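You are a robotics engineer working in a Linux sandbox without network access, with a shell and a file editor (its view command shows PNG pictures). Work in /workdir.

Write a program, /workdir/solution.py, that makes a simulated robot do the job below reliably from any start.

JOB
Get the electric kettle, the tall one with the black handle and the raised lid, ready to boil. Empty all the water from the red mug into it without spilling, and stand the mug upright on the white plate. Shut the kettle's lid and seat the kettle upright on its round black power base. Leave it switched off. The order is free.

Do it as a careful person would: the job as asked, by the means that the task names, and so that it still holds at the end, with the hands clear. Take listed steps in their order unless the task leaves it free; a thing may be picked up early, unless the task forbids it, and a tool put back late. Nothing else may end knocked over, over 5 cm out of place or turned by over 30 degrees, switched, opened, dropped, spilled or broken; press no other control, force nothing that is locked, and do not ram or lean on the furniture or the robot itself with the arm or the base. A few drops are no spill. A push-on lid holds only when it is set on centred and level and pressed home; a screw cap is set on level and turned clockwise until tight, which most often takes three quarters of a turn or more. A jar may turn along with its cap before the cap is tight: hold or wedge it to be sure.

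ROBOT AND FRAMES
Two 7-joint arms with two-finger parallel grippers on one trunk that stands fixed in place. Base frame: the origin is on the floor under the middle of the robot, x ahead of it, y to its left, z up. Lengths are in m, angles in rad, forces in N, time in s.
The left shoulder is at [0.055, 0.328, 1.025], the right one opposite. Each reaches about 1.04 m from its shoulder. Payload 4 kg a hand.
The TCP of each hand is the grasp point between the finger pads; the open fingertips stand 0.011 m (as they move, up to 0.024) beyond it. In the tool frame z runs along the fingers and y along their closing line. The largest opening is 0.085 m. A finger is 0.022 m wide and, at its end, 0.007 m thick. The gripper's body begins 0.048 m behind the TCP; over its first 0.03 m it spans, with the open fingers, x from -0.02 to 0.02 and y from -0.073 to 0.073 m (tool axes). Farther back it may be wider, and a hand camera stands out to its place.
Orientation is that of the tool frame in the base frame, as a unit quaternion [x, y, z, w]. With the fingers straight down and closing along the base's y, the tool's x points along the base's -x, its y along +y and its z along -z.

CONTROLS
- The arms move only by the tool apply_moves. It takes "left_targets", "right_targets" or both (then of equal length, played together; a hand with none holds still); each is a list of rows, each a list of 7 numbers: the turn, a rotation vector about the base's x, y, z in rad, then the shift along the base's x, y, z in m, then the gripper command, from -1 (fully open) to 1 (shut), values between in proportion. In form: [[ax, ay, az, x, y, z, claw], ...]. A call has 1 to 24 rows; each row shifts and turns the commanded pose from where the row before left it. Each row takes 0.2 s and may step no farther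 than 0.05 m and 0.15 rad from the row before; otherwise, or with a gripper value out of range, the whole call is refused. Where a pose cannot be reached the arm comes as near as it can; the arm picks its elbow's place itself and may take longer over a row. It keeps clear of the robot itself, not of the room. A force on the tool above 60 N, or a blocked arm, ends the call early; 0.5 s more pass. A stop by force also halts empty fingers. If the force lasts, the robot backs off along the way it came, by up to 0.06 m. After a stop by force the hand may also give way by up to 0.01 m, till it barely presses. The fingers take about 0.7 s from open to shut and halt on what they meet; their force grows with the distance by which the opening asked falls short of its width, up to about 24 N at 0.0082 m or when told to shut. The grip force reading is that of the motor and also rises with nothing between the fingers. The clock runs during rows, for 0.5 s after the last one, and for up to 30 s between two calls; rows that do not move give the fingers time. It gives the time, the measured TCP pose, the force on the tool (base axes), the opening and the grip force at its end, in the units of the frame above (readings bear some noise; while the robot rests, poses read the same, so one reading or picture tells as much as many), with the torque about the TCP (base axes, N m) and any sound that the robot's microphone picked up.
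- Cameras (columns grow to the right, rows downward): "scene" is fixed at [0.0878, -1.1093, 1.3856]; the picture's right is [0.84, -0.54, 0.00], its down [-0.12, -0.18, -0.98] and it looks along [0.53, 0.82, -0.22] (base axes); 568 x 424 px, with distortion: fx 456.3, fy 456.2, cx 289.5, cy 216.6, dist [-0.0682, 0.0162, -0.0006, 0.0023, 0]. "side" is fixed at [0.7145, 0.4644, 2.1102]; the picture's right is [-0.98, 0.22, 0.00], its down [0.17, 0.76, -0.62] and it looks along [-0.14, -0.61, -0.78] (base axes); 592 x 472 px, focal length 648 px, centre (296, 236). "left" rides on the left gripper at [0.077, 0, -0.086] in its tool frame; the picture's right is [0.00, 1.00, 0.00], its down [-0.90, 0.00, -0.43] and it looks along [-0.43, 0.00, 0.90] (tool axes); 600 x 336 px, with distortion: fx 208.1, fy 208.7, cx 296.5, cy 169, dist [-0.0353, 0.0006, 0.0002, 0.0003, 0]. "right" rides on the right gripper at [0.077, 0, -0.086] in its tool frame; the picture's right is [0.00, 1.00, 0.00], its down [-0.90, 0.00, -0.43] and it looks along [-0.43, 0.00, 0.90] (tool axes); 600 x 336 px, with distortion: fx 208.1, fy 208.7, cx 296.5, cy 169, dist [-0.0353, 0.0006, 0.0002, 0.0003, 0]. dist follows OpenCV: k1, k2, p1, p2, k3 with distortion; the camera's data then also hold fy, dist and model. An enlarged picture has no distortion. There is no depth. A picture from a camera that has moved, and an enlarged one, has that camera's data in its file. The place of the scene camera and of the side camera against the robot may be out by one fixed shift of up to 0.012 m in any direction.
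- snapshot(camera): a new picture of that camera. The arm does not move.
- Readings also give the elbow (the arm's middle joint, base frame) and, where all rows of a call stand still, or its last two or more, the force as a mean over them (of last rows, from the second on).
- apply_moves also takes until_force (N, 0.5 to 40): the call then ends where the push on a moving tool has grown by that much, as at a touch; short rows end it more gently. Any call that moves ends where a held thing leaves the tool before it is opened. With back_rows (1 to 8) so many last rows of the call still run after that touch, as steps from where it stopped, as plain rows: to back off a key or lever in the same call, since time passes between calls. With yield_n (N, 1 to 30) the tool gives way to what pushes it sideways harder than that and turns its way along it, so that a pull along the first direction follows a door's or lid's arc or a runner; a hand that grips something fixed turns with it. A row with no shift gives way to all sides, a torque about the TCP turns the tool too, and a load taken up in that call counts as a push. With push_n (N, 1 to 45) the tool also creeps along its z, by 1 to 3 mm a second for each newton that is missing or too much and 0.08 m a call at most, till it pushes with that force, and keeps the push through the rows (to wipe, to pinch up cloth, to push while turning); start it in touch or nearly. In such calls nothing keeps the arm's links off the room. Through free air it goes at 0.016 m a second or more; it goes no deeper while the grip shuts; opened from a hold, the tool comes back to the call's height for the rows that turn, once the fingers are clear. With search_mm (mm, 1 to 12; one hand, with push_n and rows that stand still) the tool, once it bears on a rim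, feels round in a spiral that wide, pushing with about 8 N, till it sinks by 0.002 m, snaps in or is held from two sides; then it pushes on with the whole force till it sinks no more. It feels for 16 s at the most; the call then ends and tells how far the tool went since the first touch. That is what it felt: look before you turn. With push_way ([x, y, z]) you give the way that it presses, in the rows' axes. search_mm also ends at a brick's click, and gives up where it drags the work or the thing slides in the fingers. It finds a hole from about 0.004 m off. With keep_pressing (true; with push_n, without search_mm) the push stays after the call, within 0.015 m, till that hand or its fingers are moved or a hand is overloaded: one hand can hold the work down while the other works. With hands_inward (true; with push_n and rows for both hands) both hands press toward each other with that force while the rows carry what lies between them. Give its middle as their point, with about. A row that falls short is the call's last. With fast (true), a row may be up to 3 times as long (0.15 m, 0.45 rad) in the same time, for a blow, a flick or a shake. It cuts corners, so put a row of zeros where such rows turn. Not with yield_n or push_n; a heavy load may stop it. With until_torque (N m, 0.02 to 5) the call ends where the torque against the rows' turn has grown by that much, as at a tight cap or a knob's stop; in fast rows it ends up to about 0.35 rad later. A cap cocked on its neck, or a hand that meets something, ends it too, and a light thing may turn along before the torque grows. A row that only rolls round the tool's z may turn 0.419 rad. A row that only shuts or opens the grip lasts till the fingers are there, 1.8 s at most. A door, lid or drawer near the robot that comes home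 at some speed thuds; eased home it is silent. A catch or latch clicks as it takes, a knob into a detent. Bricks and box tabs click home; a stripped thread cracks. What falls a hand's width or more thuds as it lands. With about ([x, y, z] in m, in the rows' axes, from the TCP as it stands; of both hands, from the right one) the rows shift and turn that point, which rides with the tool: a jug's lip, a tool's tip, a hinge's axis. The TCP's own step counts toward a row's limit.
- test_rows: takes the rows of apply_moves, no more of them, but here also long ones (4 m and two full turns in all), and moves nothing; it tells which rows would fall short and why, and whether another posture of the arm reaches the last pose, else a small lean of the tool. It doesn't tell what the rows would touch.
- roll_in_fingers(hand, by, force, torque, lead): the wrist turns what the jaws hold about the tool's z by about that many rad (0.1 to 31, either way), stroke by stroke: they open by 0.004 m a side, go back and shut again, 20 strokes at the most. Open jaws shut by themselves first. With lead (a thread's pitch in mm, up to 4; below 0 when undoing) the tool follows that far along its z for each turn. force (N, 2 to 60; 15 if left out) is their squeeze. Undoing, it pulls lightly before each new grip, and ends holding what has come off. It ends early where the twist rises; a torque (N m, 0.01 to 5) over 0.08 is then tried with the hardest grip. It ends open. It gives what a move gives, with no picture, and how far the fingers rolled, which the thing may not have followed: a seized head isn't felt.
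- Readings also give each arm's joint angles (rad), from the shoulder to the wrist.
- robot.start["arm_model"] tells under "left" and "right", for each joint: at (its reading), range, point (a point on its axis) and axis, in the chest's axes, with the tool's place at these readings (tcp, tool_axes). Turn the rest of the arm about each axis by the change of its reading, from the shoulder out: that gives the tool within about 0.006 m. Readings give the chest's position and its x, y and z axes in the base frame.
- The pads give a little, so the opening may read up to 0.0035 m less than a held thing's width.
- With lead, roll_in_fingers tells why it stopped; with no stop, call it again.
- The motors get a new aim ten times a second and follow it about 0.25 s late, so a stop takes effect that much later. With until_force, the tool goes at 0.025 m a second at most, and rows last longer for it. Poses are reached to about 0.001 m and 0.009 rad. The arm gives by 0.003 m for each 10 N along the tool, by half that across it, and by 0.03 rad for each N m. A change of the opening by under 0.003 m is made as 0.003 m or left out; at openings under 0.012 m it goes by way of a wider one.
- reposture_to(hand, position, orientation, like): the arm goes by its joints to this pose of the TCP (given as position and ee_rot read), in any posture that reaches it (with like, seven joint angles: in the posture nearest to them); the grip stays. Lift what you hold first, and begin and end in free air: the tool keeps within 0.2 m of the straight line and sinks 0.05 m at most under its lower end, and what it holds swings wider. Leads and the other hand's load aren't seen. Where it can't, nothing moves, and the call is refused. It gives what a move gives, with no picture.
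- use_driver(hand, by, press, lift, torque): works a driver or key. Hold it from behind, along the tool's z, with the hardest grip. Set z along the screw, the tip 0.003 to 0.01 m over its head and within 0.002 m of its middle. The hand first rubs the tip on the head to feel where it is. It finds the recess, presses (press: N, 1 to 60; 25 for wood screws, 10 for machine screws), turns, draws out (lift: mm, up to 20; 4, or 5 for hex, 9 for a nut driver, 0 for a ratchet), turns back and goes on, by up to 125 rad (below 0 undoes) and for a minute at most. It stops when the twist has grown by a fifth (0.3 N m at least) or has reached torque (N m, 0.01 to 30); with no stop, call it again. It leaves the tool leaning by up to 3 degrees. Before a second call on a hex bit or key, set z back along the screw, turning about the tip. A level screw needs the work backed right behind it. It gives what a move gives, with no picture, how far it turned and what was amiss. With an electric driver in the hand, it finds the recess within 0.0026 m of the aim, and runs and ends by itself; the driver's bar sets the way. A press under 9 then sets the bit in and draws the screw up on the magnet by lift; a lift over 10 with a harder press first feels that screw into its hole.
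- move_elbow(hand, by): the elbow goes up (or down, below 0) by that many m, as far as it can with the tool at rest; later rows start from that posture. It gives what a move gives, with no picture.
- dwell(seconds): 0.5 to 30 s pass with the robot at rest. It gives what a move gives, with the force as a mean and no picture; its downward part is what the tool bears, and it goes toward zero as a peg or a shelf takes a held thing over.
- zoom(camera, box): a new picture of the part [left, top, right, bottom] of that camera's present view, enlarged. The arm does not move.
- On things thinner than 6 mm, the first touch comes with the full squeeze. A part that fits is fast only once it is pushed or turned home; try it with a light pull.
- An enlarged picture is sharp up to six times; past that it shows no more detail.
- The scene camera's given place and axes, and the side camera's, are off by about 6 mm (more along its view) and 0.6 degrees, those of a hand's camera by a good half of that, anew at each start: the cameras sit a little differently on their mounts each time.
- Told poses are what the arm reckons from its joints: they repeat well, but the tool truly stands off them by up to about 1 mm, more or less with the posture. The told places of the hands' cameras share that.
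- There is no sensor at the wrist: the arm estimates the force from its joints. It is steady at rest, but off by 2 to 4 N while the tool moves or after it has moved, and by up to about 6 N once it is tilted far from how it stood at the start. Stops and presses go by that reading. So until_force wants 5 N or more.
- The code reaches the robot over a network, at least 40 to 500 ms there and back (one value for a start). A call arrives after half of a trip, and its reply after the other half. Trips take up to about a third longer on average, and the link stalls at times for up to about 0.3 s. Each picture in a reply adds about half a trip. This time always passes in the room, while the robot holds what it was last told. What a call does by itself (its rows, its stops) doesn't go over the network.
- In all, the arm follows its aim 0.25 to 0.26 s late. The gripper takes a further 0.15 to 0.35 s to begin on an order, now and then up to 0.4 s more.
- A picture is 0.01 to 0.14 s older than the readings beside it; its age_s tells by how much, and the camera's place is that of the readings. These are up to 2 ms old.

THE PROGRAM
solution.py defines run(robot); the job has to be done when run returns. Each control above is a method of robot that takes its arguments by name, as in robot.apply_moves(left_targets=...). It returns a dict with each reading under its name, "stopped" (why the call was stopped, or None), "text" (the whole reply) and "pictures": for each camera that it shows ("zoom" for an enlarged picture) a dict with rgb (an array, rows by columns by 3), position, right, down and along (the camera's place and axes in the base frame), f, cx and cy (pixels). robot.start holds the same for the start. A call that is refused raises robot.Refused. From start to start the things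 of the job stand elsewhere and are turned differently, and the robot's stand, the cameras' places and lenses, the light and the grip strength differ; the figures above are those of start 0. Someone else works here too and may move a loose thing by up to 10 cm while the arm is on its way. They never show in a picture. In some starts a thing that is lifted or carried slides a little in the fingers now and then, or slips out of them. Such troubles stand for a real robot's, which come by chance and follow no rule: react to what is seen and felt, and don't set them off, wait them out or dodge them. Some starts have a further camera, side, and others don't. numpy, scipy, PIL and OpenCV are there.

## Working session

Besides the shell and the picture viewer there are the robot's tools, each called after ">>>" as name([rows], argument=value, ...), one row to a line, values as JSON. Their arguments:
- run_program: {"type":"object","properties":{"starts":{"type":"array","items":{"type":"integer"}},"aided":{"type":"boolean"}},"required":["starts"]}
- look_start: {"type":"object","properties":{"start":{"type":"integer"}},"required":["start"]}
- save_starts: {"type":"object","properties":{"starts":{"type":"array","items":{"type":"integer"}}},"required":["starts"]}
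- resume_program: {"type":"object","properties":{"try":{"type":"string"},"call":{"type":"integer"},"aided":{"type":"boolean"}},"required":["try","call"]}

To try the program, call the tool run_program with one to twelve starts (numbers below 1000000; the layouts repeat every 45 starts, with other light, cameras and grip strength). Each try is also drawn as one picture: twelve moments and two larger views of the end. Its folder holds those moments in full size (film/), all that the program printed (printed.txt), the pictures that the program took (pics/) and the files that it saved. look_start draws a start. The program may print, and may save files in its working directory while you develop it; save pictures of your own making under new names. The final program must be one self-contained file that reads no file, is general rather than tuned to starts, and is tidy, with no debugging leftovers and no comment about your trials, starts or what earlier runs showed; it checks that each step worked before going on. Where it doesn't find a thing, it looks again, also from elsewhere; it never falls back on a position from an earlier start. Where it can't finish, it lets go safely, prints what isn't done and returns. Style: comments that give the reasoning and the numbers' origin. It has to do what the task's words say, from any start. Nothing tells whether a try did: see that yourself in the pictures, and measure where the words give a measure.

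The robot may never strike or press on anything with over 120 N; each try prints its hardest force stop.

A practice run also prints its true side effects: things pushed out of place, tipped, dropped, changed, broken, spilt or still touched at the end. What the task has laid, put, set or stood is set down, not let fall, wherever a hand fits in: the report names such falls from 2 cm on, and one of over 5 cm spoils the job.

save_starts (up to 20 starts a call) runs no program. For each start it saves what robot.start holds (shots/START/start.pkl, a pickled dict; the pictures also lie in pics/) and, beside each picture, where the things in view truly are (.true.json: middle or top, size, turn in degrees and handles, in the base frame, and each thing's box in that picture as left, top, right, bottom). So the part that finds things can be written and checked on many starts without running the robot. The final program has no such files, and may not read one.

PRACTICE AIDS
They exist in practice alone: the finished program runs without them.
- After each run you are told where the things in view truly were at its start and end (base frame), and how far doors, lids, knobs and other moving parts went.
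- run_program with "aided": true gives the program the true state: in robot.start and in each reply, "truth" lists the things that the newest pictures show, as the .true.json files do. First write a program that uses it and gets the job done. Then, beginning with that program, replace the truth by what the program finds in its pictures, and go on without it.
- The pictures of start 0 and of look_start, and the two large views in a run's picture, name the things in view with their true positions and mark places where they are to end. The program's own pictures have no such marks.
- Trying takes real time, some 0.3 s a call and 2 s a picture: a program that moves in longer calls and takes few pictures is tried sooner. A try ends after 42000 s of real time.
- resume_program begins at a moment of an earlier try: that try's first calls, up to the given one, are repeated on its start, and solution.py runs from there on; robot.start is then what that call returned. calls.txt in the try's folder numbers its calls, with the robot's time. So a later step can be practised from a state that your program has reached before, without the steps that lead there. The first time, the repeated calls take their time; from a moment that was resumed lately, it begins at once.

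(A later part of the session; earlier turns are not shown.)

```bash
cd /workdir && cat src/a_geometry.py src/b_things.py
```

```text
"""Empty the red mug into the kettle, stand it on the plate, shut the lid and seat the kettle.

The things are found with the hand cameras, by fitting their measured shapes to the pictures.
The right hand does the work; the left one watches, and helps where it reaches better.
Every move is picked from many candidates with a model of the arm and of what stands around.
Lengths are in m and angles in rad. A pose is a 4 x 4 matrix in the base frame.
"""
from collections import namedtuple
from itertools import product

import cv2
import numpy as np
from scipy.spatial import ConvexHull
from scipy.spatial.distance import cdist
from scipy.spatial.transform import Rotation

DEG = np.pi / 180
UP = np.array([0.0, 0.0, 1.0])
COUNTER = 0.92  # height of the worktop


class Failed(Exception):
    """A step cannot be finished; the message says why."""


# ---------------------------------------------------------------- geometry

def norm(v):
    return np.sqrt(np.einsum("...i,...i", v, v))


def unit(v):
    v = np.asarray(v, float)
    return v / (norm(v)[..., None] + 1e-12)


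def wrap(angle):
    return (angle + np.pi) % (2 * np.pi) - np.pi


def heading(azimuth):
    return np.stack([np.cos(azimuth), np.sin(azimuth), np.zeros_like(azimuth)], -1)


def bearing(v):
    return np.arctan2(v[..., 1], v[..., 0])


def pose(place=(0, 0, 0), turn=(0, 0, 0)):
    """Poses from places and rotation vectors."""
    place, turn = np.broadcast_arrays(np.asarray(place, float), np.asarray(turn, float))
    out = np.zeros(place.shape[:-1] + (4, 4))
    matrices = Rotation.from_rotvec(turn.reshape(-1, 3).copy()).as_matrix()
    out[..., :3, :3] = matrices.reshape(place.shape + (3,))
    out[..., :3, 3] = place
    out[..., 3, 3] = 1
    return out


def standing(place, yaw=0.0):
    return pose(place, np.multiply.outer(yaw, UP))


def aimed(place, azimuth, pitch):
    """The tool pointing along an azimuth and pitched down, with its camera on top."""
    level = pose(turn=np.pi * unit([1, 0, 1]))
    return standing(place, azimuth) @ pose(turn=np.multiply.outer(pitch, [0, 1, 0])) @ level


def origin(frame):
    return frame[..., :3, 3]


def yaw_of(frame):
    return bearing(frame[..., :3, 0])


def tilt_of(frame):
    return np.arccos(np.clip(frame[..., 2, 2], -1, 1))


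def inverse(frame):
    return np.linalg.inv(frame)


def apply(frame, points):
    """Points (n x 3) of a frame, or of each of many frames, in the base frame."""
    return points @ np.swapaxes(frame[..., :3, :3], -1, -2) + frame[..., None, :3, 3]


def shifted(frame, by):
    return pose(by) @ frame


def backed(tool, by):
    return tool @ pose(np.multiply.outer(by, -UP))


def turned(frame, about, turn):
    about = np.asarray(about, float)
    return pose(about, turn) @ pose(-about) @ frame


def turn_between(first, last):
    change = last[..., :3, :3] @ np.swapaxes(first[..., :3, :3], -1, -2)
    return Rotation.from_matrix(change.reshape(-1, 3, 3)).as_rotvec().reshape(change.shape[:-1])


def alike(first, last, shift, turn):
    return norm(origin(last) - origin(first)) < shift and norm(turn_between(first, last)) < turn


def line(first, last, steps):
    """Poses on the straight way from first (left out) to last, along a new last list axis."""
    first, last = np.broadcast_arrays(first, last)
    part = np.linspace(0, 1, steps + 1)[1:, None]
    out = pose(turn=turn_between(first, last)[..., None, :] * part) @ first[..., None, :, :]
    out[..., :3, 3] = origin(first)[..., None, :] + (origin(last) - origin(first))[..., None, :] * part
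    return out


def route(keys, steps):
    """Straight legs through key poses, the first one included."""
    keys = np.broadcast_arrays(*keys)
    legs = [line(a, b, n) for a, b, n in zip(keys, keys[1:], steps)]
    return np.concatenate([keys[0][..., None, :, :]] + legs, -3)


def choices(*values):
    """All combinations of the values, as one flat array for each."""
    return [grid.ravel() for grid in np.meshgrid(*values, indexing="ij")]


def circle(radius, height, count):
    return radius * heading(np.arange(count) * 2 * np.pi / count) + height * UP


def resampled(corners, step):
    """Points at even steps along a polyline."""
    run = np.r_[0, np.cumsum(norm(np.diff(corners, axis=0)))]
    at = np.linspace(0, run[-1], int(run[-1] / step) + 2)
    return np.column_stack([np.interp(at, run, column) for column in corners.T])


def spheres(centres, radius):
    centres = np.asarray(centres, float).reshape(-1, 3)
    return np.column_stack([centres, np.full(len(centres), radius)])


def placed_spheres(rows, frame):
    return np.column_stack([apply(frame, rows[:, :3]), rows[:, 3]])


def to_polyline(points, corners):
    nearest = np.inf
    for a, b in zip(corners, corners[1:]):
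        along = np.clip((points - a) @ (b - a) / ((b - a) @ (b - a)), 0, 1)
        nearest = np.minimum(nearest, norm(points - a - along[..., None] * (b - a)))
    return nearest


def to_cylinder(points, radius, low, high):
    """Signed distance to a solid cylinder round the z axis."""
    out = np.hypot(points[..., 0], points[..., 1]) - radius
    over = np.maximum(low - points[..., 2], points[..., 2] - high)
    return np.hypot(np.maximum(out, 0), np.maximum(over, 0)) + np.minimum(np.maximum(out, over), 0)


# ---------------------------------------------------------------- edges
# An edge is a row of numbers: a point, the edge's direction there, a direction that leads out across
# it, its cue, and whether it shows only as part of the thing's outline.

# What the colour does on the way out across an edge, as weights of red, green and blue.
RED, WHITE, DARK, ANY = range(4)
CUES = np.array([[-0.8, 0.4, 0.4], [0, -0.5, -0.5], [1.3, 0.3, -0.6], [0, 0, 0]])
SPACING = 0.005


def edges(points, along, outward, cue, outline):
    return np.column_stack([points, along, outward, np.full((len(points), 2), [cue, outline])])


def ring(radius, height, cue, outline=False):
    outward = circle(1, 0, int(2 * np.pi * radius / SPACING))
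    return edges(radius * outward + height * UP, np.cross(UP, outward), outward, cue, outline)


def flanks(wall, eye, cue):
    """The two lines along which a round wall (rows of height and radius) turns away from the eye."""
    z, radius = resampled(wall, SPACING).T
    slope = np.gradient(radius, z)
    half = np.arccos(np.clip((radius + slope * (eye[2] - z)) / norm(eye[:2]), -1, 1))
    seen = (half > 0.3) & (half < np.pi - 0.3)
    z, radius, slope, half = (np.tile(column[seen], 2)[:, None] for column in (z, radius, slope, half))
    outward = heading(bearing(eye) + half[:, 0] * np.repeat([1, -1], seen.sum()))
    return edges(radius * outward + z * UP, UP + slope * outward, outward, cue, True)


def tube(corners, thick, wide, eye, cue, outline):
    """The two sides of a handle in the x-z plane, whose oval section has these half axes."""
    middle = resampled(corners, SPACING)
    along = unit(np.gradient(middle, axis=0))
    across = unit(np.cross(along, eye - middle))
    scale = np.array([thick, wide, thick])
    offset = scale * unit(scale * across)
    return np.vstack([edges(middle + side * offset, along, side * across, cue, outline) for side in (1, -1)])


def placed(rows, frame):
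    turn = frame[:3, :3].T
    return np.column_stack([apply(frame, rows[:, :3]), rows[:, 3:6] @ turn, rows[:, 6:9] @ turn, rows[:, 9:]])


# ---------------------------------------------------------------- the things
# Sizes are measured on enlarged pictures. Each thing's frame lies in the middle of its foot,
# with z up and x toward its handle. REACH is the radius of a ball round its middle that holds all
# of it; AROUND is how much free worktop is counted on beside it. MARK tells how it is found from
# above: the height of its round top, the radius and cue of each ring there, and its colour.

class Thing:
    HANDLE = None
    pose = None
    lifted = False  # whether it has been in the air, and so may have come down on anything

    @property
    def place(self):
        return origin(self.pose)

    @property
    def middle(self):
        return self.place + self.pose[:3, 2] * self.HEIGHT / 2

    def distance(self, points):
        """Signed distance of points in the base frame to the thing."""
        return self.solid((points - self.place) @ self.pose[:3, :3])

    def overlaps(self, other):
        return norm((self.place - other.place)[:2]) < self.RADIUS + other.RADIUS - 0.005


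# A handle's bar is gripped at a place, with the TCP a little short of it. The hand comes at one of the skews
# to either side of the handle's direction, at one of the pitches (the first of each is best), and is rolled so
# that the inner finger is the upper one (all in degrees). The fingers go in opened to gap and shut to width.
Grip = namedtuple("Grip", "place short skews pitches roll gap width")


class Vessel(Thing):
    """A thing that is carried by its handle.

    FOOT is the radius that it stands on. It weighs WEIGHT (N) when it is set down, and is lifted by RISE
    at a time, which lets it tip by no more than 10 degrees. As it is lifted it sags by about SAG.
    If the hand tips up by TIP meanwhile, it stays upright and swings back toward the hand by as much.
    """

    def settled(self, holds):
        """Its poses in the tool frame once it hangs."""
        turn = np.outer(np.sign(holds[:, 2, 1]), [-self.TIP, 0, self.TIP]) - [0, self.SAG, 0]
        return holds @ turned(np.eye(4), self.GRIP.place, turn)

    def bottom(self, frame):
        return origin(frame)[..., 2] - self.FOOT * np.sin(tilt_of(frame))

    def at_height(self, frame, bottom):
        return shifted(frame, (bottom - self.bottom(frame))[..., None] * UP)

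    def landing(self, hanging, rest):
        """How it is to meet its resting place: square to it but for the sag of its nose, which lands first."""
        frame = standing([0, 0, 0], yaw_of(rest) - yaw_of(hanging)) @ hanging
        dip = np.minimum((inverse(rest) @ frame)[..., 0, 2], 0)
        return rest @ turned(np.eye(4), [-self.FOOT, 0, 0], np.multiply.outer(dip, [0, 1, 0]))


class Mug(Vessel):
    name = "mug"
    RADIUS, HEIGHT, REACH, AROUND, FOOT = 0.039, 0.095, 0.09, 0.09, 0.037
    HANDLE = np.array([[0.041, 0, 0.073], [0.0463, 0, 0.081], [0.053, 0, 0.083], [0.0624, 0, 0.0786],
                       [0.070, 0, 0.068], [0.072, 0, 0.0575], [0.0696, 0, 0.0475], [0.0633, 0, 0.036],
                       [0.056, 0, 0.0265], [0.047, 0, 0.0204], [0.0395, 0, 0.014]])
    GRIP = Grip([0.0695, 0, 0.056], 0.007, [100], [25, 18, 35], 0, 0.024, 0.013)
    MARK = 0.0966, [(0.0385, WHITE)], RED
    WEIGHT, RISE, SAG, TIP = 2, 0.015, 11 * DEG, 0

    def carried(self, frame):
        """It is kept level, however it sags in the fingers."""
        return standing(origin(frame), yaw_of(frame))

    def solid(self, points):
        return np.minimum(to_cylinder(points, self.RADIUS, 0, self.HEIGHT), to_polyline(points, self.HANDLE) - 0.0045)

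    def edges(self, eye):
        wall = np.array([[0.007, 0.0381], [0.09, 0.0399]])
        return np.vstack([ring(0.0382, 0.0966, WHITE), ring(0.0381, 0.006, RED, True), flanks(wall, eye, RED),
                          tube(self.HANDLE, 0.0046, 0.0072, eye, RED, True)])

    def hull(self):
        wall = [circle(self.RADIUS - 0.004, z, 14) for z in np.linspace(0.004, self.HEIGHT - 0.004, 5)]
        return np.vstack([spheres(wall, 0.005), spheres(resampled(self.HANDLE, 0.015), 0.007)])


class Kettle(Vessel):
    name = "kettle"
    RADIUS, HEIGHT, REACH, AROUND, FOOT = 0.0675, 0.215, 0.23, 0.12, 0.064
    WALL = np.array([[0.014, 0.067], [0.05, 0.0675], [0.10, 0.0657], [0.165, 0.0603], [0.215, 0.055]])  # z, radius
    HANDLE = np.array([[0.060, 0, 0.207], [0.092, 0, 0.2045], [0.105, 0, 0.197], [0.1124, 0, 0.182],
                       [0.115, 0, 0.073], [0.108, 0, 0.059], [0.096, 0, 0.051], [0.070, 0, 0.0454]])
    # Rolled fingers meet the round bar one above the other, like a fork, and so bear the kettle's
    # leverage. They are kept flat and high in the loop, where it could not slide far down or off them.
    GRIP = Grip([0.113, 0, 0.157], -0.002, [94], [8, 14, 22], 25, 0.055, 0.038)
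    # The smaller skews leave the knuckle little room, but reach a handle that points away from the robot.
    GRIP_TO_TURN = Grip([0.1135, 0, 0.15], 0.003, [94, 86, 79], [40, 30, 50, 20], 0, 0.046, 0.026)
    MARK = 0.215, [(0.0525, DARK), (0.058, WHITE)], DARK
    # It hangs on the round bar like a gate on a post. Swinging back, it soon meets the fingers' links, but
    # nothing would stop it on the far side; so the hand tips up, by half of what takes it to those links.
    WEIGHT, RISE, SAG, TIP = 17, 0.03, 4 * DEG, 7 * DEG
    SWITCH = np.array([[0.070, 0, 0.022], [0.108, 0, 0.023]])
    SPOUT = np.array([[-0.052, 0, 0.195], [-0.062, 0, 0.211]])
    HINGE = np.array([0.0595, 0, 0.219])
    KNOB = np.array([-0.016, 0, 0.026])  # its top, from the middle of the lid
    RAISED = 82 * DEG
    lid = RAISED

    def carried(self, frame):
        """It is kept upright but for the sag of its nose: levelling that would only pry the fingers apart."""
        across = frame[..., :3, 1]
        return turned(frame, origin(frame), np.arcsin(across[..., 2:]) * unit(np.cross(UP, across)))

    def lid_frame(self):
        """The middle of the lid in the kettle's frame; z is the lid's outer side."""
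        return pose(self.HINGE, [0, self.lid, 0]) @ pose([-0.057, 0, 0])

    def solid(self, points):
        on_lid = apply(inverse(self.lid_frame()), points)
        dome = 0.009 * np.maximum(1 - (norm(on_lid[..., :2]) / 0.057) ** 2, 0)
        return np.minimum.reduce([
            to_cylinder(points, np.interp(points[..., 2], *self.WALL.T), 0, self.HEIGHT),
            to_polyline(points, self.HANDLE) - 0.013,
            to_polyline(points, self.SWITCH) - 0.011,
            to_polyline(points, self.SPOUT) - 0.007,
            np.maximum(to_cylinder(on_lid, 0.057, -0.002, dome), -0.047 - on_lid[..., 0]),  # cut off at the spout
            to_cylinder(on_lid - self.KNOB, 0.012, -0.02, 0)])

    def edges(self, eye):
        lid = ring(0.057, 0, ANY)
        return np.vstack([
            ring(0.0538, self.HEIGHT, DARK), ring(0.0565, self.HEIGHT, WHITE),  # the bright rim
            ring(0.0567, 0.201, ANY), ring(0.0607, 0.165, ANY),  # the chrome band
            ring(0.0668, 0.014, ANY), flanks(self.WALL, eye, ANY), tube(self.HANDLE, 0.0098, 0.0164, eye, ANY, False),
            placed(lid[lid[:, 0] > -0.043], self.lid_frame())])

    def hull(self):
        wall = [circle(radius - 0.011, z, 12) for z, radius in self.WALL]
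        rest = np.vstack([resampled(self.HANDLE, 0.03), self.SWITCH, self.SPOUT])
        return np.vstack([spheres(wall, 0.013), spheres(rest, 0.013)])


class Plate(Thing):
    name = "plate"
    RADIUS, HEIGHT, REACH, AROUND = 0.1, 0.0208, 0.1, 0.03
    FLOOR = 0.0065
    MARK = 0.0208, [(0.0997, WHITE)], WHITE
    spot = np.zeros(3)  # where the mug is to stand, from the middle

    def solid(self, points):
        return to_cylinder(points, self.RADIUS, 0, self.HEIGHT)

    def edges(self, eye):
        return ring(0.0997, self.HEIGHT, WHITE)

    def seat(self):
        return standing(self.place + self.spot + self.FLOOR * UP)


class Base(Thing):
    name = "power base"
    RADIUS, HEIGHT, REACH, AROUND = 0.078, 0.023, 0.08, 0.02
    FLOOR = 0.016
    MARK = 0.02, [(0.0774, DARK)], DARK

    def solid(self, points):
        return to_cylinder(points, self.RADIUS, 0, self.HEIGHT)

    def edges(self, eye):
        return np.vstack([ring(0.0774, 0.0226, DARK, True), ring(0.078, 0.002, DARK, True), ring(0.067, 0.0158, ANY)])

    def seat(self):
        """A base that lies aslant on its cord is pressed about half flat by the kettle."""
        top = self.pose @ pose(self.FLOOR * UP, [0, 0, -yaw_of(self.pose)])
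        return line(standing(origin(top)), top, 2)[0]


class Spot(Thing):
    """A free place on the worktop."""
    name = "worktop"

    def __init__(self, place):
        self.pose = standing(place)

    def seat(self):
        return self.pose


class Outline(Thing):
    """Edges that are looked for on their own, and that hide nothing."""

    def solid(self, points):
        return np.ones(points.shape[:-1])


class RaisedLid(Outline):
    """The part of the raised lid's rim that stands well clear of the kettle."""

    def __init__(self, kettle):
        self.pose = kettle.pose @ kettle.lid_frame()

    def edges(self, eye):
        rim = ring(0.057, 0, ANY)
        return rim[(rim[:, 0] > -0.043) & (rim[:, 0] < 0.03)]


class Fingers(Outline):
    """The light strips on top of a hand's open pads. They show where its camera truly sits."""
    TOP, INNER, OUTER, ROOT = 0.011, 0.0442, 0.0494, -0.0261

    def __init__(self, arm):
        self.pose = arm.pose

    def edges(self, eye):
        parts = []
        for side in (-1, 1):
            for across, outward in ((self.INNER, -side), (self.OUTER, side)):
                points = [self.TOP, side * across, 0] + np.outer(np.linspace(self.ROOT + 0.004, -0.003, 24), UP)
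                parts.append(edges(points, [UP] * 24, [[0, outward, 0]] * 24, WHITE, False))
            points = np.linspace([self.TOP, side * 0.046, self.ROOT], [self.TOP, side * 0.048, self.ROOT], 12)
            parts.append(edges(points, [[0, 1, 0]] * 12, [-UP] * 12, WHITE, False))
        return np.vstack(parts)
```

```bash
cd /workdir && cat src/c_arm.py src/e_camera.py
```

```text
# ---------------------------------------------------------------- the arms

OPEN = 0.085
UPPER_ARM, FOREARM, WRIST = 0.421, 0.314, 0.31  # from the shoulder to the elbow, the wrist's centre and the TCP
LINK = 0.055  # the radius that covers the arm's links
ARM_WEIGHTS = 19.5, 19.2, 10.1  # the arm's own weight (N), lumped at the elbow, the wrist and the TCP
MAST = np.array([[-0.055, 0, 0.75], [-0.055, 0, 1.53], [0.03, 0, 1.53]])  # between the shoulders, with its head
SHOULDER_TORQUE, WRIST_TORQUE = 34.5, 7.9  # reckoned with these weights, the motors give way past this (N m)


def fingertip(gap):
    """How far the fingertips stand beyond the TCP; they swing forward as they close."""
    return np.interp(gap, [0, 0.025, 0.047, 0.07, OPEN], [0.0245, 0.024, 0.021, 0.016, 0.011])


def hand_hull(gap):
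    """Spheres (x, y, z, radius) in the tool frame that cover the hand, measured on side views."""
    tip, half = fingertip(gap), gap / 2
    x, y, z = choices([-0.005, 0.005], [-1, 1], [0.006, 0.018, 0.030])
    parts = [spheres(np.column_stack([x, y * (half + 0.0065), tip - z]), 0.0065)]
    x, y = choices([-0.006, 0.006], [-1, 1])
    knuckle, root = np.array([half + 0.015, tip - 0.051]), np.array([0.046 + 0.12 * gap, -0.072])
    for across, back in (knuckle, (knuckle + root) / 2, root):
        parts.append(spheres(np.column_stack([x, y * across, np.full(4, back)]), 0.013))
    x, y = choices([-0.012, 0, 0.012], [-0.014, 0, 0.014])
    return np.vstack(parts + [
        spheres(np.column_stack([x, y, np.full(9, -0.058)]), 0.010),  # palm
        spheres([[0, 0, -0.085]], 0.030),
        spheres([[0, 0, z] for z in (-0.115, -0.15, -0.19, -0.23, -0.27)], 0.042),
        spheres([[0, 0, -WRIST]], LINK),
        spheres([[0.079, 0, -0.095], [-0.043, 0, -0.088], [-0.043, 0, -0.108]], 0.021),  # camera, its weight
        spheres([[0.053, y, -0.152] for y in (-0.03, 0, 0.03)], 0.021)])  # the wrist's own camera housing


class Chain:
    """One arm's kinematics, for many postures at once."""

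    def __init__(self, start, side):
        model = start["arm_model"][side]
        chest = pose(start["chest position"])
        chest[:3, :3] = np.transpose(start["chest axes"])
        tool = pose(model["tcp"], Rotation.from_matrix(np.transpose(model["tool_axes"])).as_rotvec())
        self.tool = chest @ tool
        self.rest = np.array(model["at"])
        self.low, self.high = np.transpose(model["range"])
        self.points = apply(chest, np.array(model["point"]))
        self.axes = unit(np.array(model["axis"]) @ chest[:3, :3].T)
        self.cross = np.cross(np.eye(3), self.axes[:, None])
        self.shoulder = self.points[1]
        tool, _, axes = self.forward(np.zeros((1, 7)))
        self.upright, self.senses = tool[0, :3, :3], axes[0].sum(1).round()

    def forward(self, angles):
        """The tool's poses, and the joints' places and axes, for n x 7 angles."""
        count, change = len(angles), angles - self.rest
        turn, shift = np.tile(np.eye(3), (count, 1, 1)), np.zeros((count, 3))
        points, axes = np.empty((count, 7, 3)), np.empty((count, 7, 3))
        for i, cross in enumerate(self.cross):
            points[:, i], axes[:, i] = turn @ self.points[i] + shift, turn @ self.axes[i]
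            angle = change[:, i, None, None]
            turn = turn @ (np.eye(3) + np.sin(angle) * cross + (1 - np.cos(angle)) * (cross @ cross))
            shift = points[:, i] - turn @ self.points[i]
        moved = np.tile(np.eye(4), (count, 1, 1))
        moved[:, :3, :3], moved[:, :3, 3] = turn, shift
        return moved @ self.tool, points, axes

    def solve(self, angles, goal, rounds):
        """Damped least squares. Like the robot, it spends the spare joint on turning the joints least."""
        for left in range(rounds, -1, -1):
            tool, points, axes = self.forward(angles)
            twist = np.cross(tool[:, :3, :3], goal[..., :3, :3], axis=-2).sum(-1) / 2
            error = np.hstack([origin(goal) - origin(tool), WRIST * twist])
            if not left:
                flipped = np.einsum("...ij,...ij", tool[:, :3, :3], goal[..., :3, :3]) < 1
                return angles, norm(error) + flipped
            jacobian = np.concatenate([np.cross(axes, origin(tool)[:, None] - points), WRIST * axes], 2)
            weights = np.linalg.solve(np.swapaxes(jacobian, 1, 2) @ jacobian + 1e-4 * np.eye(6), error[..., None])
            step = (jacobian @ weights)[..., 0]
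            step *= np.minimum(1, 0.4 / (np.abs(step).max(1, keepdims=True) + 1e-9))
            angles = np.clip(angles + step, self.low, self.high)

    def postures(self, goals, swing, bend):
        """Postures for n poses, with the elbow swung left from its highest place and the wrist bent to a side (+-1).

        Shoulder and wrist are nearly ball joints, each a turn about z, y and z; a few steps do the rest.
        """
        def ball(turn, sign):
            return (np.arctan2(sign * turn[:, 1, 2], sign * turn[:, 0, 2]),
                    sign * np.arccos(np.clip(turn[:, 2, 2], -1, 1)),
                    np.arctan2(sign * turn[:, 2, 1], -sign * turn[:, 2, 0]))

        wrist = origin(backed(goals, WRIST)) - self.shoulder
        span, out, aside = norm(wrist), unit(wrist), unit(np.cross(UP, wrist))
        lean = np.cos(swing)[:, None] * np.cross(out, aside) + np.sin(swing)[:, None] * aside
        along = np.clip((UPPER_ARM ** 2 + span ** 2 - FOREARM ** 2) / (2 * UPPER_ARM * span), -1, 1)[:, None]
        upper, hinge = along * out + np.sqrt(1 - along ** 2) * lean, np.cross(lean, out)
        elbow = np.arccos(np.clip((span ** 2 - UPPER_ARM ** 2 - FOREARM ** 2) / (2 * UPPER_ARM * FOREARM), -1, 1))
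        at_shoulder = np.stack([np.cross(hinge, upper), hinge, upper], -1)
        at_elbow = at_shoulder @ pose(turn=np.outer(elbow, [0, 1, 0]))[:, :3, :3]
        at_wrist = np.swapaxes(at_elbow, 1, 2) @ goals[:, :3, :3] @ self.upright.T
        leans_back = np.abs(wrap(bearing(upper) - bearing(out))) > 120 * DEG
        angles = np.column_stack([*ball(at_shoulder, 1 - 2 * leans_back), elbow, *ball(at_wrist, bend)])
        return self.solve(np.clip(angles * self.senses, self.low, self.high), goals, 4)[0]

    def easiest(self, goal):
        """The least twisted posture for one pose with the elbow up."""
        return min(self.postures(np.array([goal, goal]), np.zeros(2), np.array([1, -1])), key=norm)

    def follow(self, angles, paths):
        """Postures along n paths, and each path's least distance to a joint's end (-1: not followed)."""
        postures, slack = np.zeros(paths.shape[:2] + (7,)), np.full(len(paths), np.inf)
        alive = np.arange(len(paths))
        for i in range(paths.shape[1]):
            before = angles
            angles, error = self.solve(angles, paths[alive, i], 4)
            # Near a singular posture the joints race; such a path is as bad as one out of reach.
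            kept = (error < 0.004) & (np.abs(angles - before).max(1, initial=0) < 0.9)
            # The elbow's last 0.35 rad before it is straight add under 0.012 m of reach.
            ends = np.minimum(np.minimum(angles - self.low, self.high - angles).min(1, initial=9), angles[:, 3] - 0.35)
            postures[alive, i], slack[alive] = angles, np.where(kept, np.minimum(slack[alive], ends), -1)
            angles, alive = angles[kept], alive[kept]
            if not len(alive):
                break
        return postures, slack

    def strain(self, angles, weight, centre):
        """The share of its strength that the most burdened joint needs for the arm and a load at this centre."""
        tool, joints, axes = self.forward(angles.reshape(-1, 7))
        loads = list(zip((*ARM_WEIGHTS, weight), (joints[:, 3], joints[:, 5], origin(tool), centre.reshape(-1, 3))))
        shares, in_hand = [], loads[2:]
        for i, limit, borne in ((1, SHOULDER_TORQUE, loads), (4, WRIST_TORQUE, in_hand), (5, WRIST_TORQUE, in_hand)):
            moment = np.cross(sum(force * (place - joints[:, i]) for force, place in borne), UP)
            shares.append(np.abs((moment * axes[:, i]).sum(-1)) / limit)
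        return np.max(shares, 0).reshape(angles.shape[:-1])

    def links(self, angles):
        """Centres of spheres along the upper arm's outer half and the forearm."""
        joints = self.forward(angles.reshape(-1, 7))[1]
        part = np.linspace(0, 1, 5)[:, None]
        pieces = [joints[:, None, a] + part * (joints[:, None, b] - joints[:, None, a]) for a, b in ((2, 3), (3, 5))]
        return np.concatenate(pieces, 1).reshape(angles.shape[:-1] + (10, 3))


class Arm:
    """One arm: its last readings and its elementary moves."""

    def __init__(self, robot, side):
        self.robot, self.side = robot, side
        self.chain = Chain(robot.start, side)
        self.claw = -1.0
        self.load = self.hold = None  # the thing held, and its pose in the tool frame
        self.heard = ""
        self.read(robot.start)

    def read(self, reply):
        def reading(name):
            return np.array(reply[f"{self.side}_{name}"], float)

        self.pose = pose(reading("position"), Rotation.from_quat(reading("ee_rot")).as_rotvec())
        self.angles, self.force = reading("joint angles"), reading("ft_force")
        self.gap = float(reading("finger_gap"))
        self.heard += " ".join(row for row in reply["text"].splitlines() if row.startswith("heard"))
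        if self.load:
            self.load.pose = self.pose @ self.hold
        return reply

    def hull(self):
        return np.vstack([placed_spheres(hand_hull(self.gap), self.pose), spheres(self.chain.links(self.angles), LINK)])

    def rows(self, path, step, turn):
        """Rows of even speed from the present pose through the poses of a path."""
        keys = np.concatenate([self.pose[None], np.reshape(path, (-1, 4, 4))])
        turns = turn_between(keys[:-1], keys[1:])
        spans = np.maximum(norm(np.diff(origin(keys), axis=0)) / step, norm(turns) / turn) + 1e-6
        run = np.r_[0, np.cumsum(spans)]
        # The speed rises and falls over two rows, so that water and loads stay calm.
        speed = np.ones(int(np.ceil(run[-1])) + 2)
        speed[[0, -1]] = 0.35
        at = np.cumsum(speed) * run[-1] / speed.sum()
        leg = np.clip(np.searchsorted(run, at) - 1, 0, len(spans) - 1)
        part = ((at - run[leg]) / spans[leg])[:, None]
        poses = pose(turn=turns[leg] * part) @ keys[leg]
        poses[:, :3, 3] = origin(keys[leg]) + part * (origin(keys[leg + 1]) - origin(keys[leg]))
        return self.steps(poses)

    def steps(self, poses):
        poses = np.concatenate([self.pose[None], poses])
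        moves = np.hstack([turn_between(poses[:-1], poses[1:]), np.diff(origin(poses), axis=0)])
        return [[*map(float, move), self.claw] for move in moves]

    def play(self, rows, **options):
        """Runs rows; returns why the arm stopped early, or None."""
        for part in np.array_split(np.arange(len(rows)), -(-len(rows) // 24)):
            targets = {f"{self.side}_targets": [rows[i] for i in part]}
            reply = self.read(self.robot.apply_moves(**targets, **options))
            if reply["stopped"]:
                return reply["stopped"]
        return None

    def move(self, path, step=0.03, turn=0.1, **options):
        return self.play(self.rows(path, step, turn), **options)

    def at(self, goal):
        return alike(self.pose, goal, 0.008, 0.06)

    def set_gap(self, gap):
        self.claw = float(np.clip(1 - 2 * gap / OPEN, -1, 1))
        self.play([[0.0] * 6 + [self.claw]])

    def rest(self, seconds):
        self.read(self.robot.dwell(seconds=seconds))

    def can_follow(self, path):
        """The robot's own verdict on a path from here, since it picks its elbow itself."""
        picked = path[np.unique(np.linspace(0, len(path) - 1, 24).round().astype(int))]
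        reply = self.robot.test_rows(**{f"{self.side}_targets": self.steps(picked)})
        return "would fall short" not in reply["text"]

    def reposture(self, angles, goal=None):
        goal = self.chain.forward(angles[None])[0][0] if goal is None else goal
        try:
            self.read(self.robot.reposture_to(
                hand=self.side, position=origin(goal).tolist(), like=angles.tolist(),
                orientation=Rotation.from_matrix(goal[:3, :3]).as_quat().tolist()))
        except self.robot.Refused:
            return False
        return self.at(goal)



# ---------------------------------------------------------------- the cameras

class View:
    """One picture, with the camera's told pose and the spheres that cover the arms at that time."""

    def __init__(self, camera, picture, blockers):
        self.camera, self.blockers = camera, blockers
        axes = np.transpose([picture[axis] for axis in ("right", "down", "along")])
        self.told = pose(picture["position"], Rotation.from_matrix(axes).as_rotvec())
        self.focal = np.array([picture["f"], picture.get("fy", picture["f"])])
        self.centre = np.array([picture["cx"], picture["cy"]])
        self.distortion = picture.get("dist", np.zeros(5))
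        self.rgb = np.asarray(picture["rgb"], np.float32)
        self.size = np.array(self.rgb.shape[1::-1])

    @property
    def pose(self):
        return self.told @ pose(self.camera.error[:3], self.camera.error[3:])

    def project(self, points, frame=None):
        """Pixels of points in the base frame; points behind the camera land far outside."""
        frame = self.pose if frame is None else frame
        local = (points - origin(frame)) @ frame[:3, :3]
        x, y = np.moveaxis(np.clip(local[..., :2] / np.maximum(local[..., 2:], 1e-6), -2.2, 2.2), -1, 0)
        k1, k2, p1, p2, k3 = self.distortion
        r2 = x * x + y * y
        gain = 1 + r2 * (k1 + r2 * (k2 + r2 * k3))
        bent = [x * gain + 2 * p1 * x * y + p2 * (r2 + 2 * x * x), y * gain + p1 * (r2 + 2 * y * y) + 2 * p2 * x * y]
        return self.centre + self.focal * np.stack(bent, -1)

    def contains(self, pixels, margin=2):
        return ((pixels > margin) & (pixels < self.size - 1 - margin)).all(-1)

    def colours(self, points):
        """The picture's colours at a table of points."""
        pixels = self.project(points).astype(np.float32)
        return cv2.remap(self.rgb, pixels, None, cv2.INTER_LINEAR, borderMode=cv2.BORDER_REPLICATE)


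def unblocked(points, eye, blockers):
    """Which points the eye sees past the spheres; those that hold the eye itself do not count."""
    centres, radii = blockers[:, :3] - eye, blockers[:, 3]
    rays = unit(points - eye)
    along = np.clip(rays @ centres.T, 0, norm(points - eye)[:, None])
    hit = norm(centres) ** 2 - 2 * along * (rays @ centres.T) + along ** 2 < (radii + 0.002) ** 2
    return ~(hit & (norm(centres) > radii + 0.01)).any(1)


class Camera:
    """A camera on a hand or in the room, with the error of its told pose as far as that is known."""

    def __init__(self, robot, name, arms):
        self.robot, self.name, self.arms = robot, name, arms
        self.arm = next((arm for arm in arms if arm.side == name), None)
        self.error = np.zeros(6)  # a shift and a turn, in its own axes
        # The spreads of that error are those that the robot's description gives.
        self.spread = np.array([2, 2, 4, 5, 5, 5] if self.arm else [9, 9, 12, 10, 10, 10]) / 1000
        self.trusted = self.arm is not None
        self.first = View(self, robot.start["pictures"][name], np.zeros((0, 4)))
        self.mount = inverse(self.arm.pose) @ self.first.told if self.arm else self.first.told

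    @property
    def pose(self):
        told = self.arm.pose @ self.mount if self.arm else self.mount
        return told @ pose(self.error[:3], self.error[3:])

    def blockers(self):
        return np.vstack([arm.hull() for arm in self.arms])

    def wide(self):
        return View(self, self.robot.snapshot(camera=self.name)["pictures"][self.name], self.blockers())

    def close_up(self, points, margin):
        """An enlarged picture of these points and of a margin round them."""
        frame, size = self.pose, self.first.size
        pixels = self.first.project(points, frame)
        margin = margin * self.first.focal / norm(points - origin(frame)).min()
        low, high = np.maximum(pixels.min(0) - margin, 0), np.minimum(pixels.max(0) + margin, size)
        half = size / 2 * np.clip(((high - low) / size).max(), 1 / 6, 1)  # past six times it shows no more
        middle = np.clip((low + high) / 2, half, size - half)
        box = np.rint(np.r_[middle - half, middle + half]).astype(int).tolist()
        return View(self, self.robot.zoom(camera=self.name, box=box)["pictures"]["zoom"], self.blockers())
```

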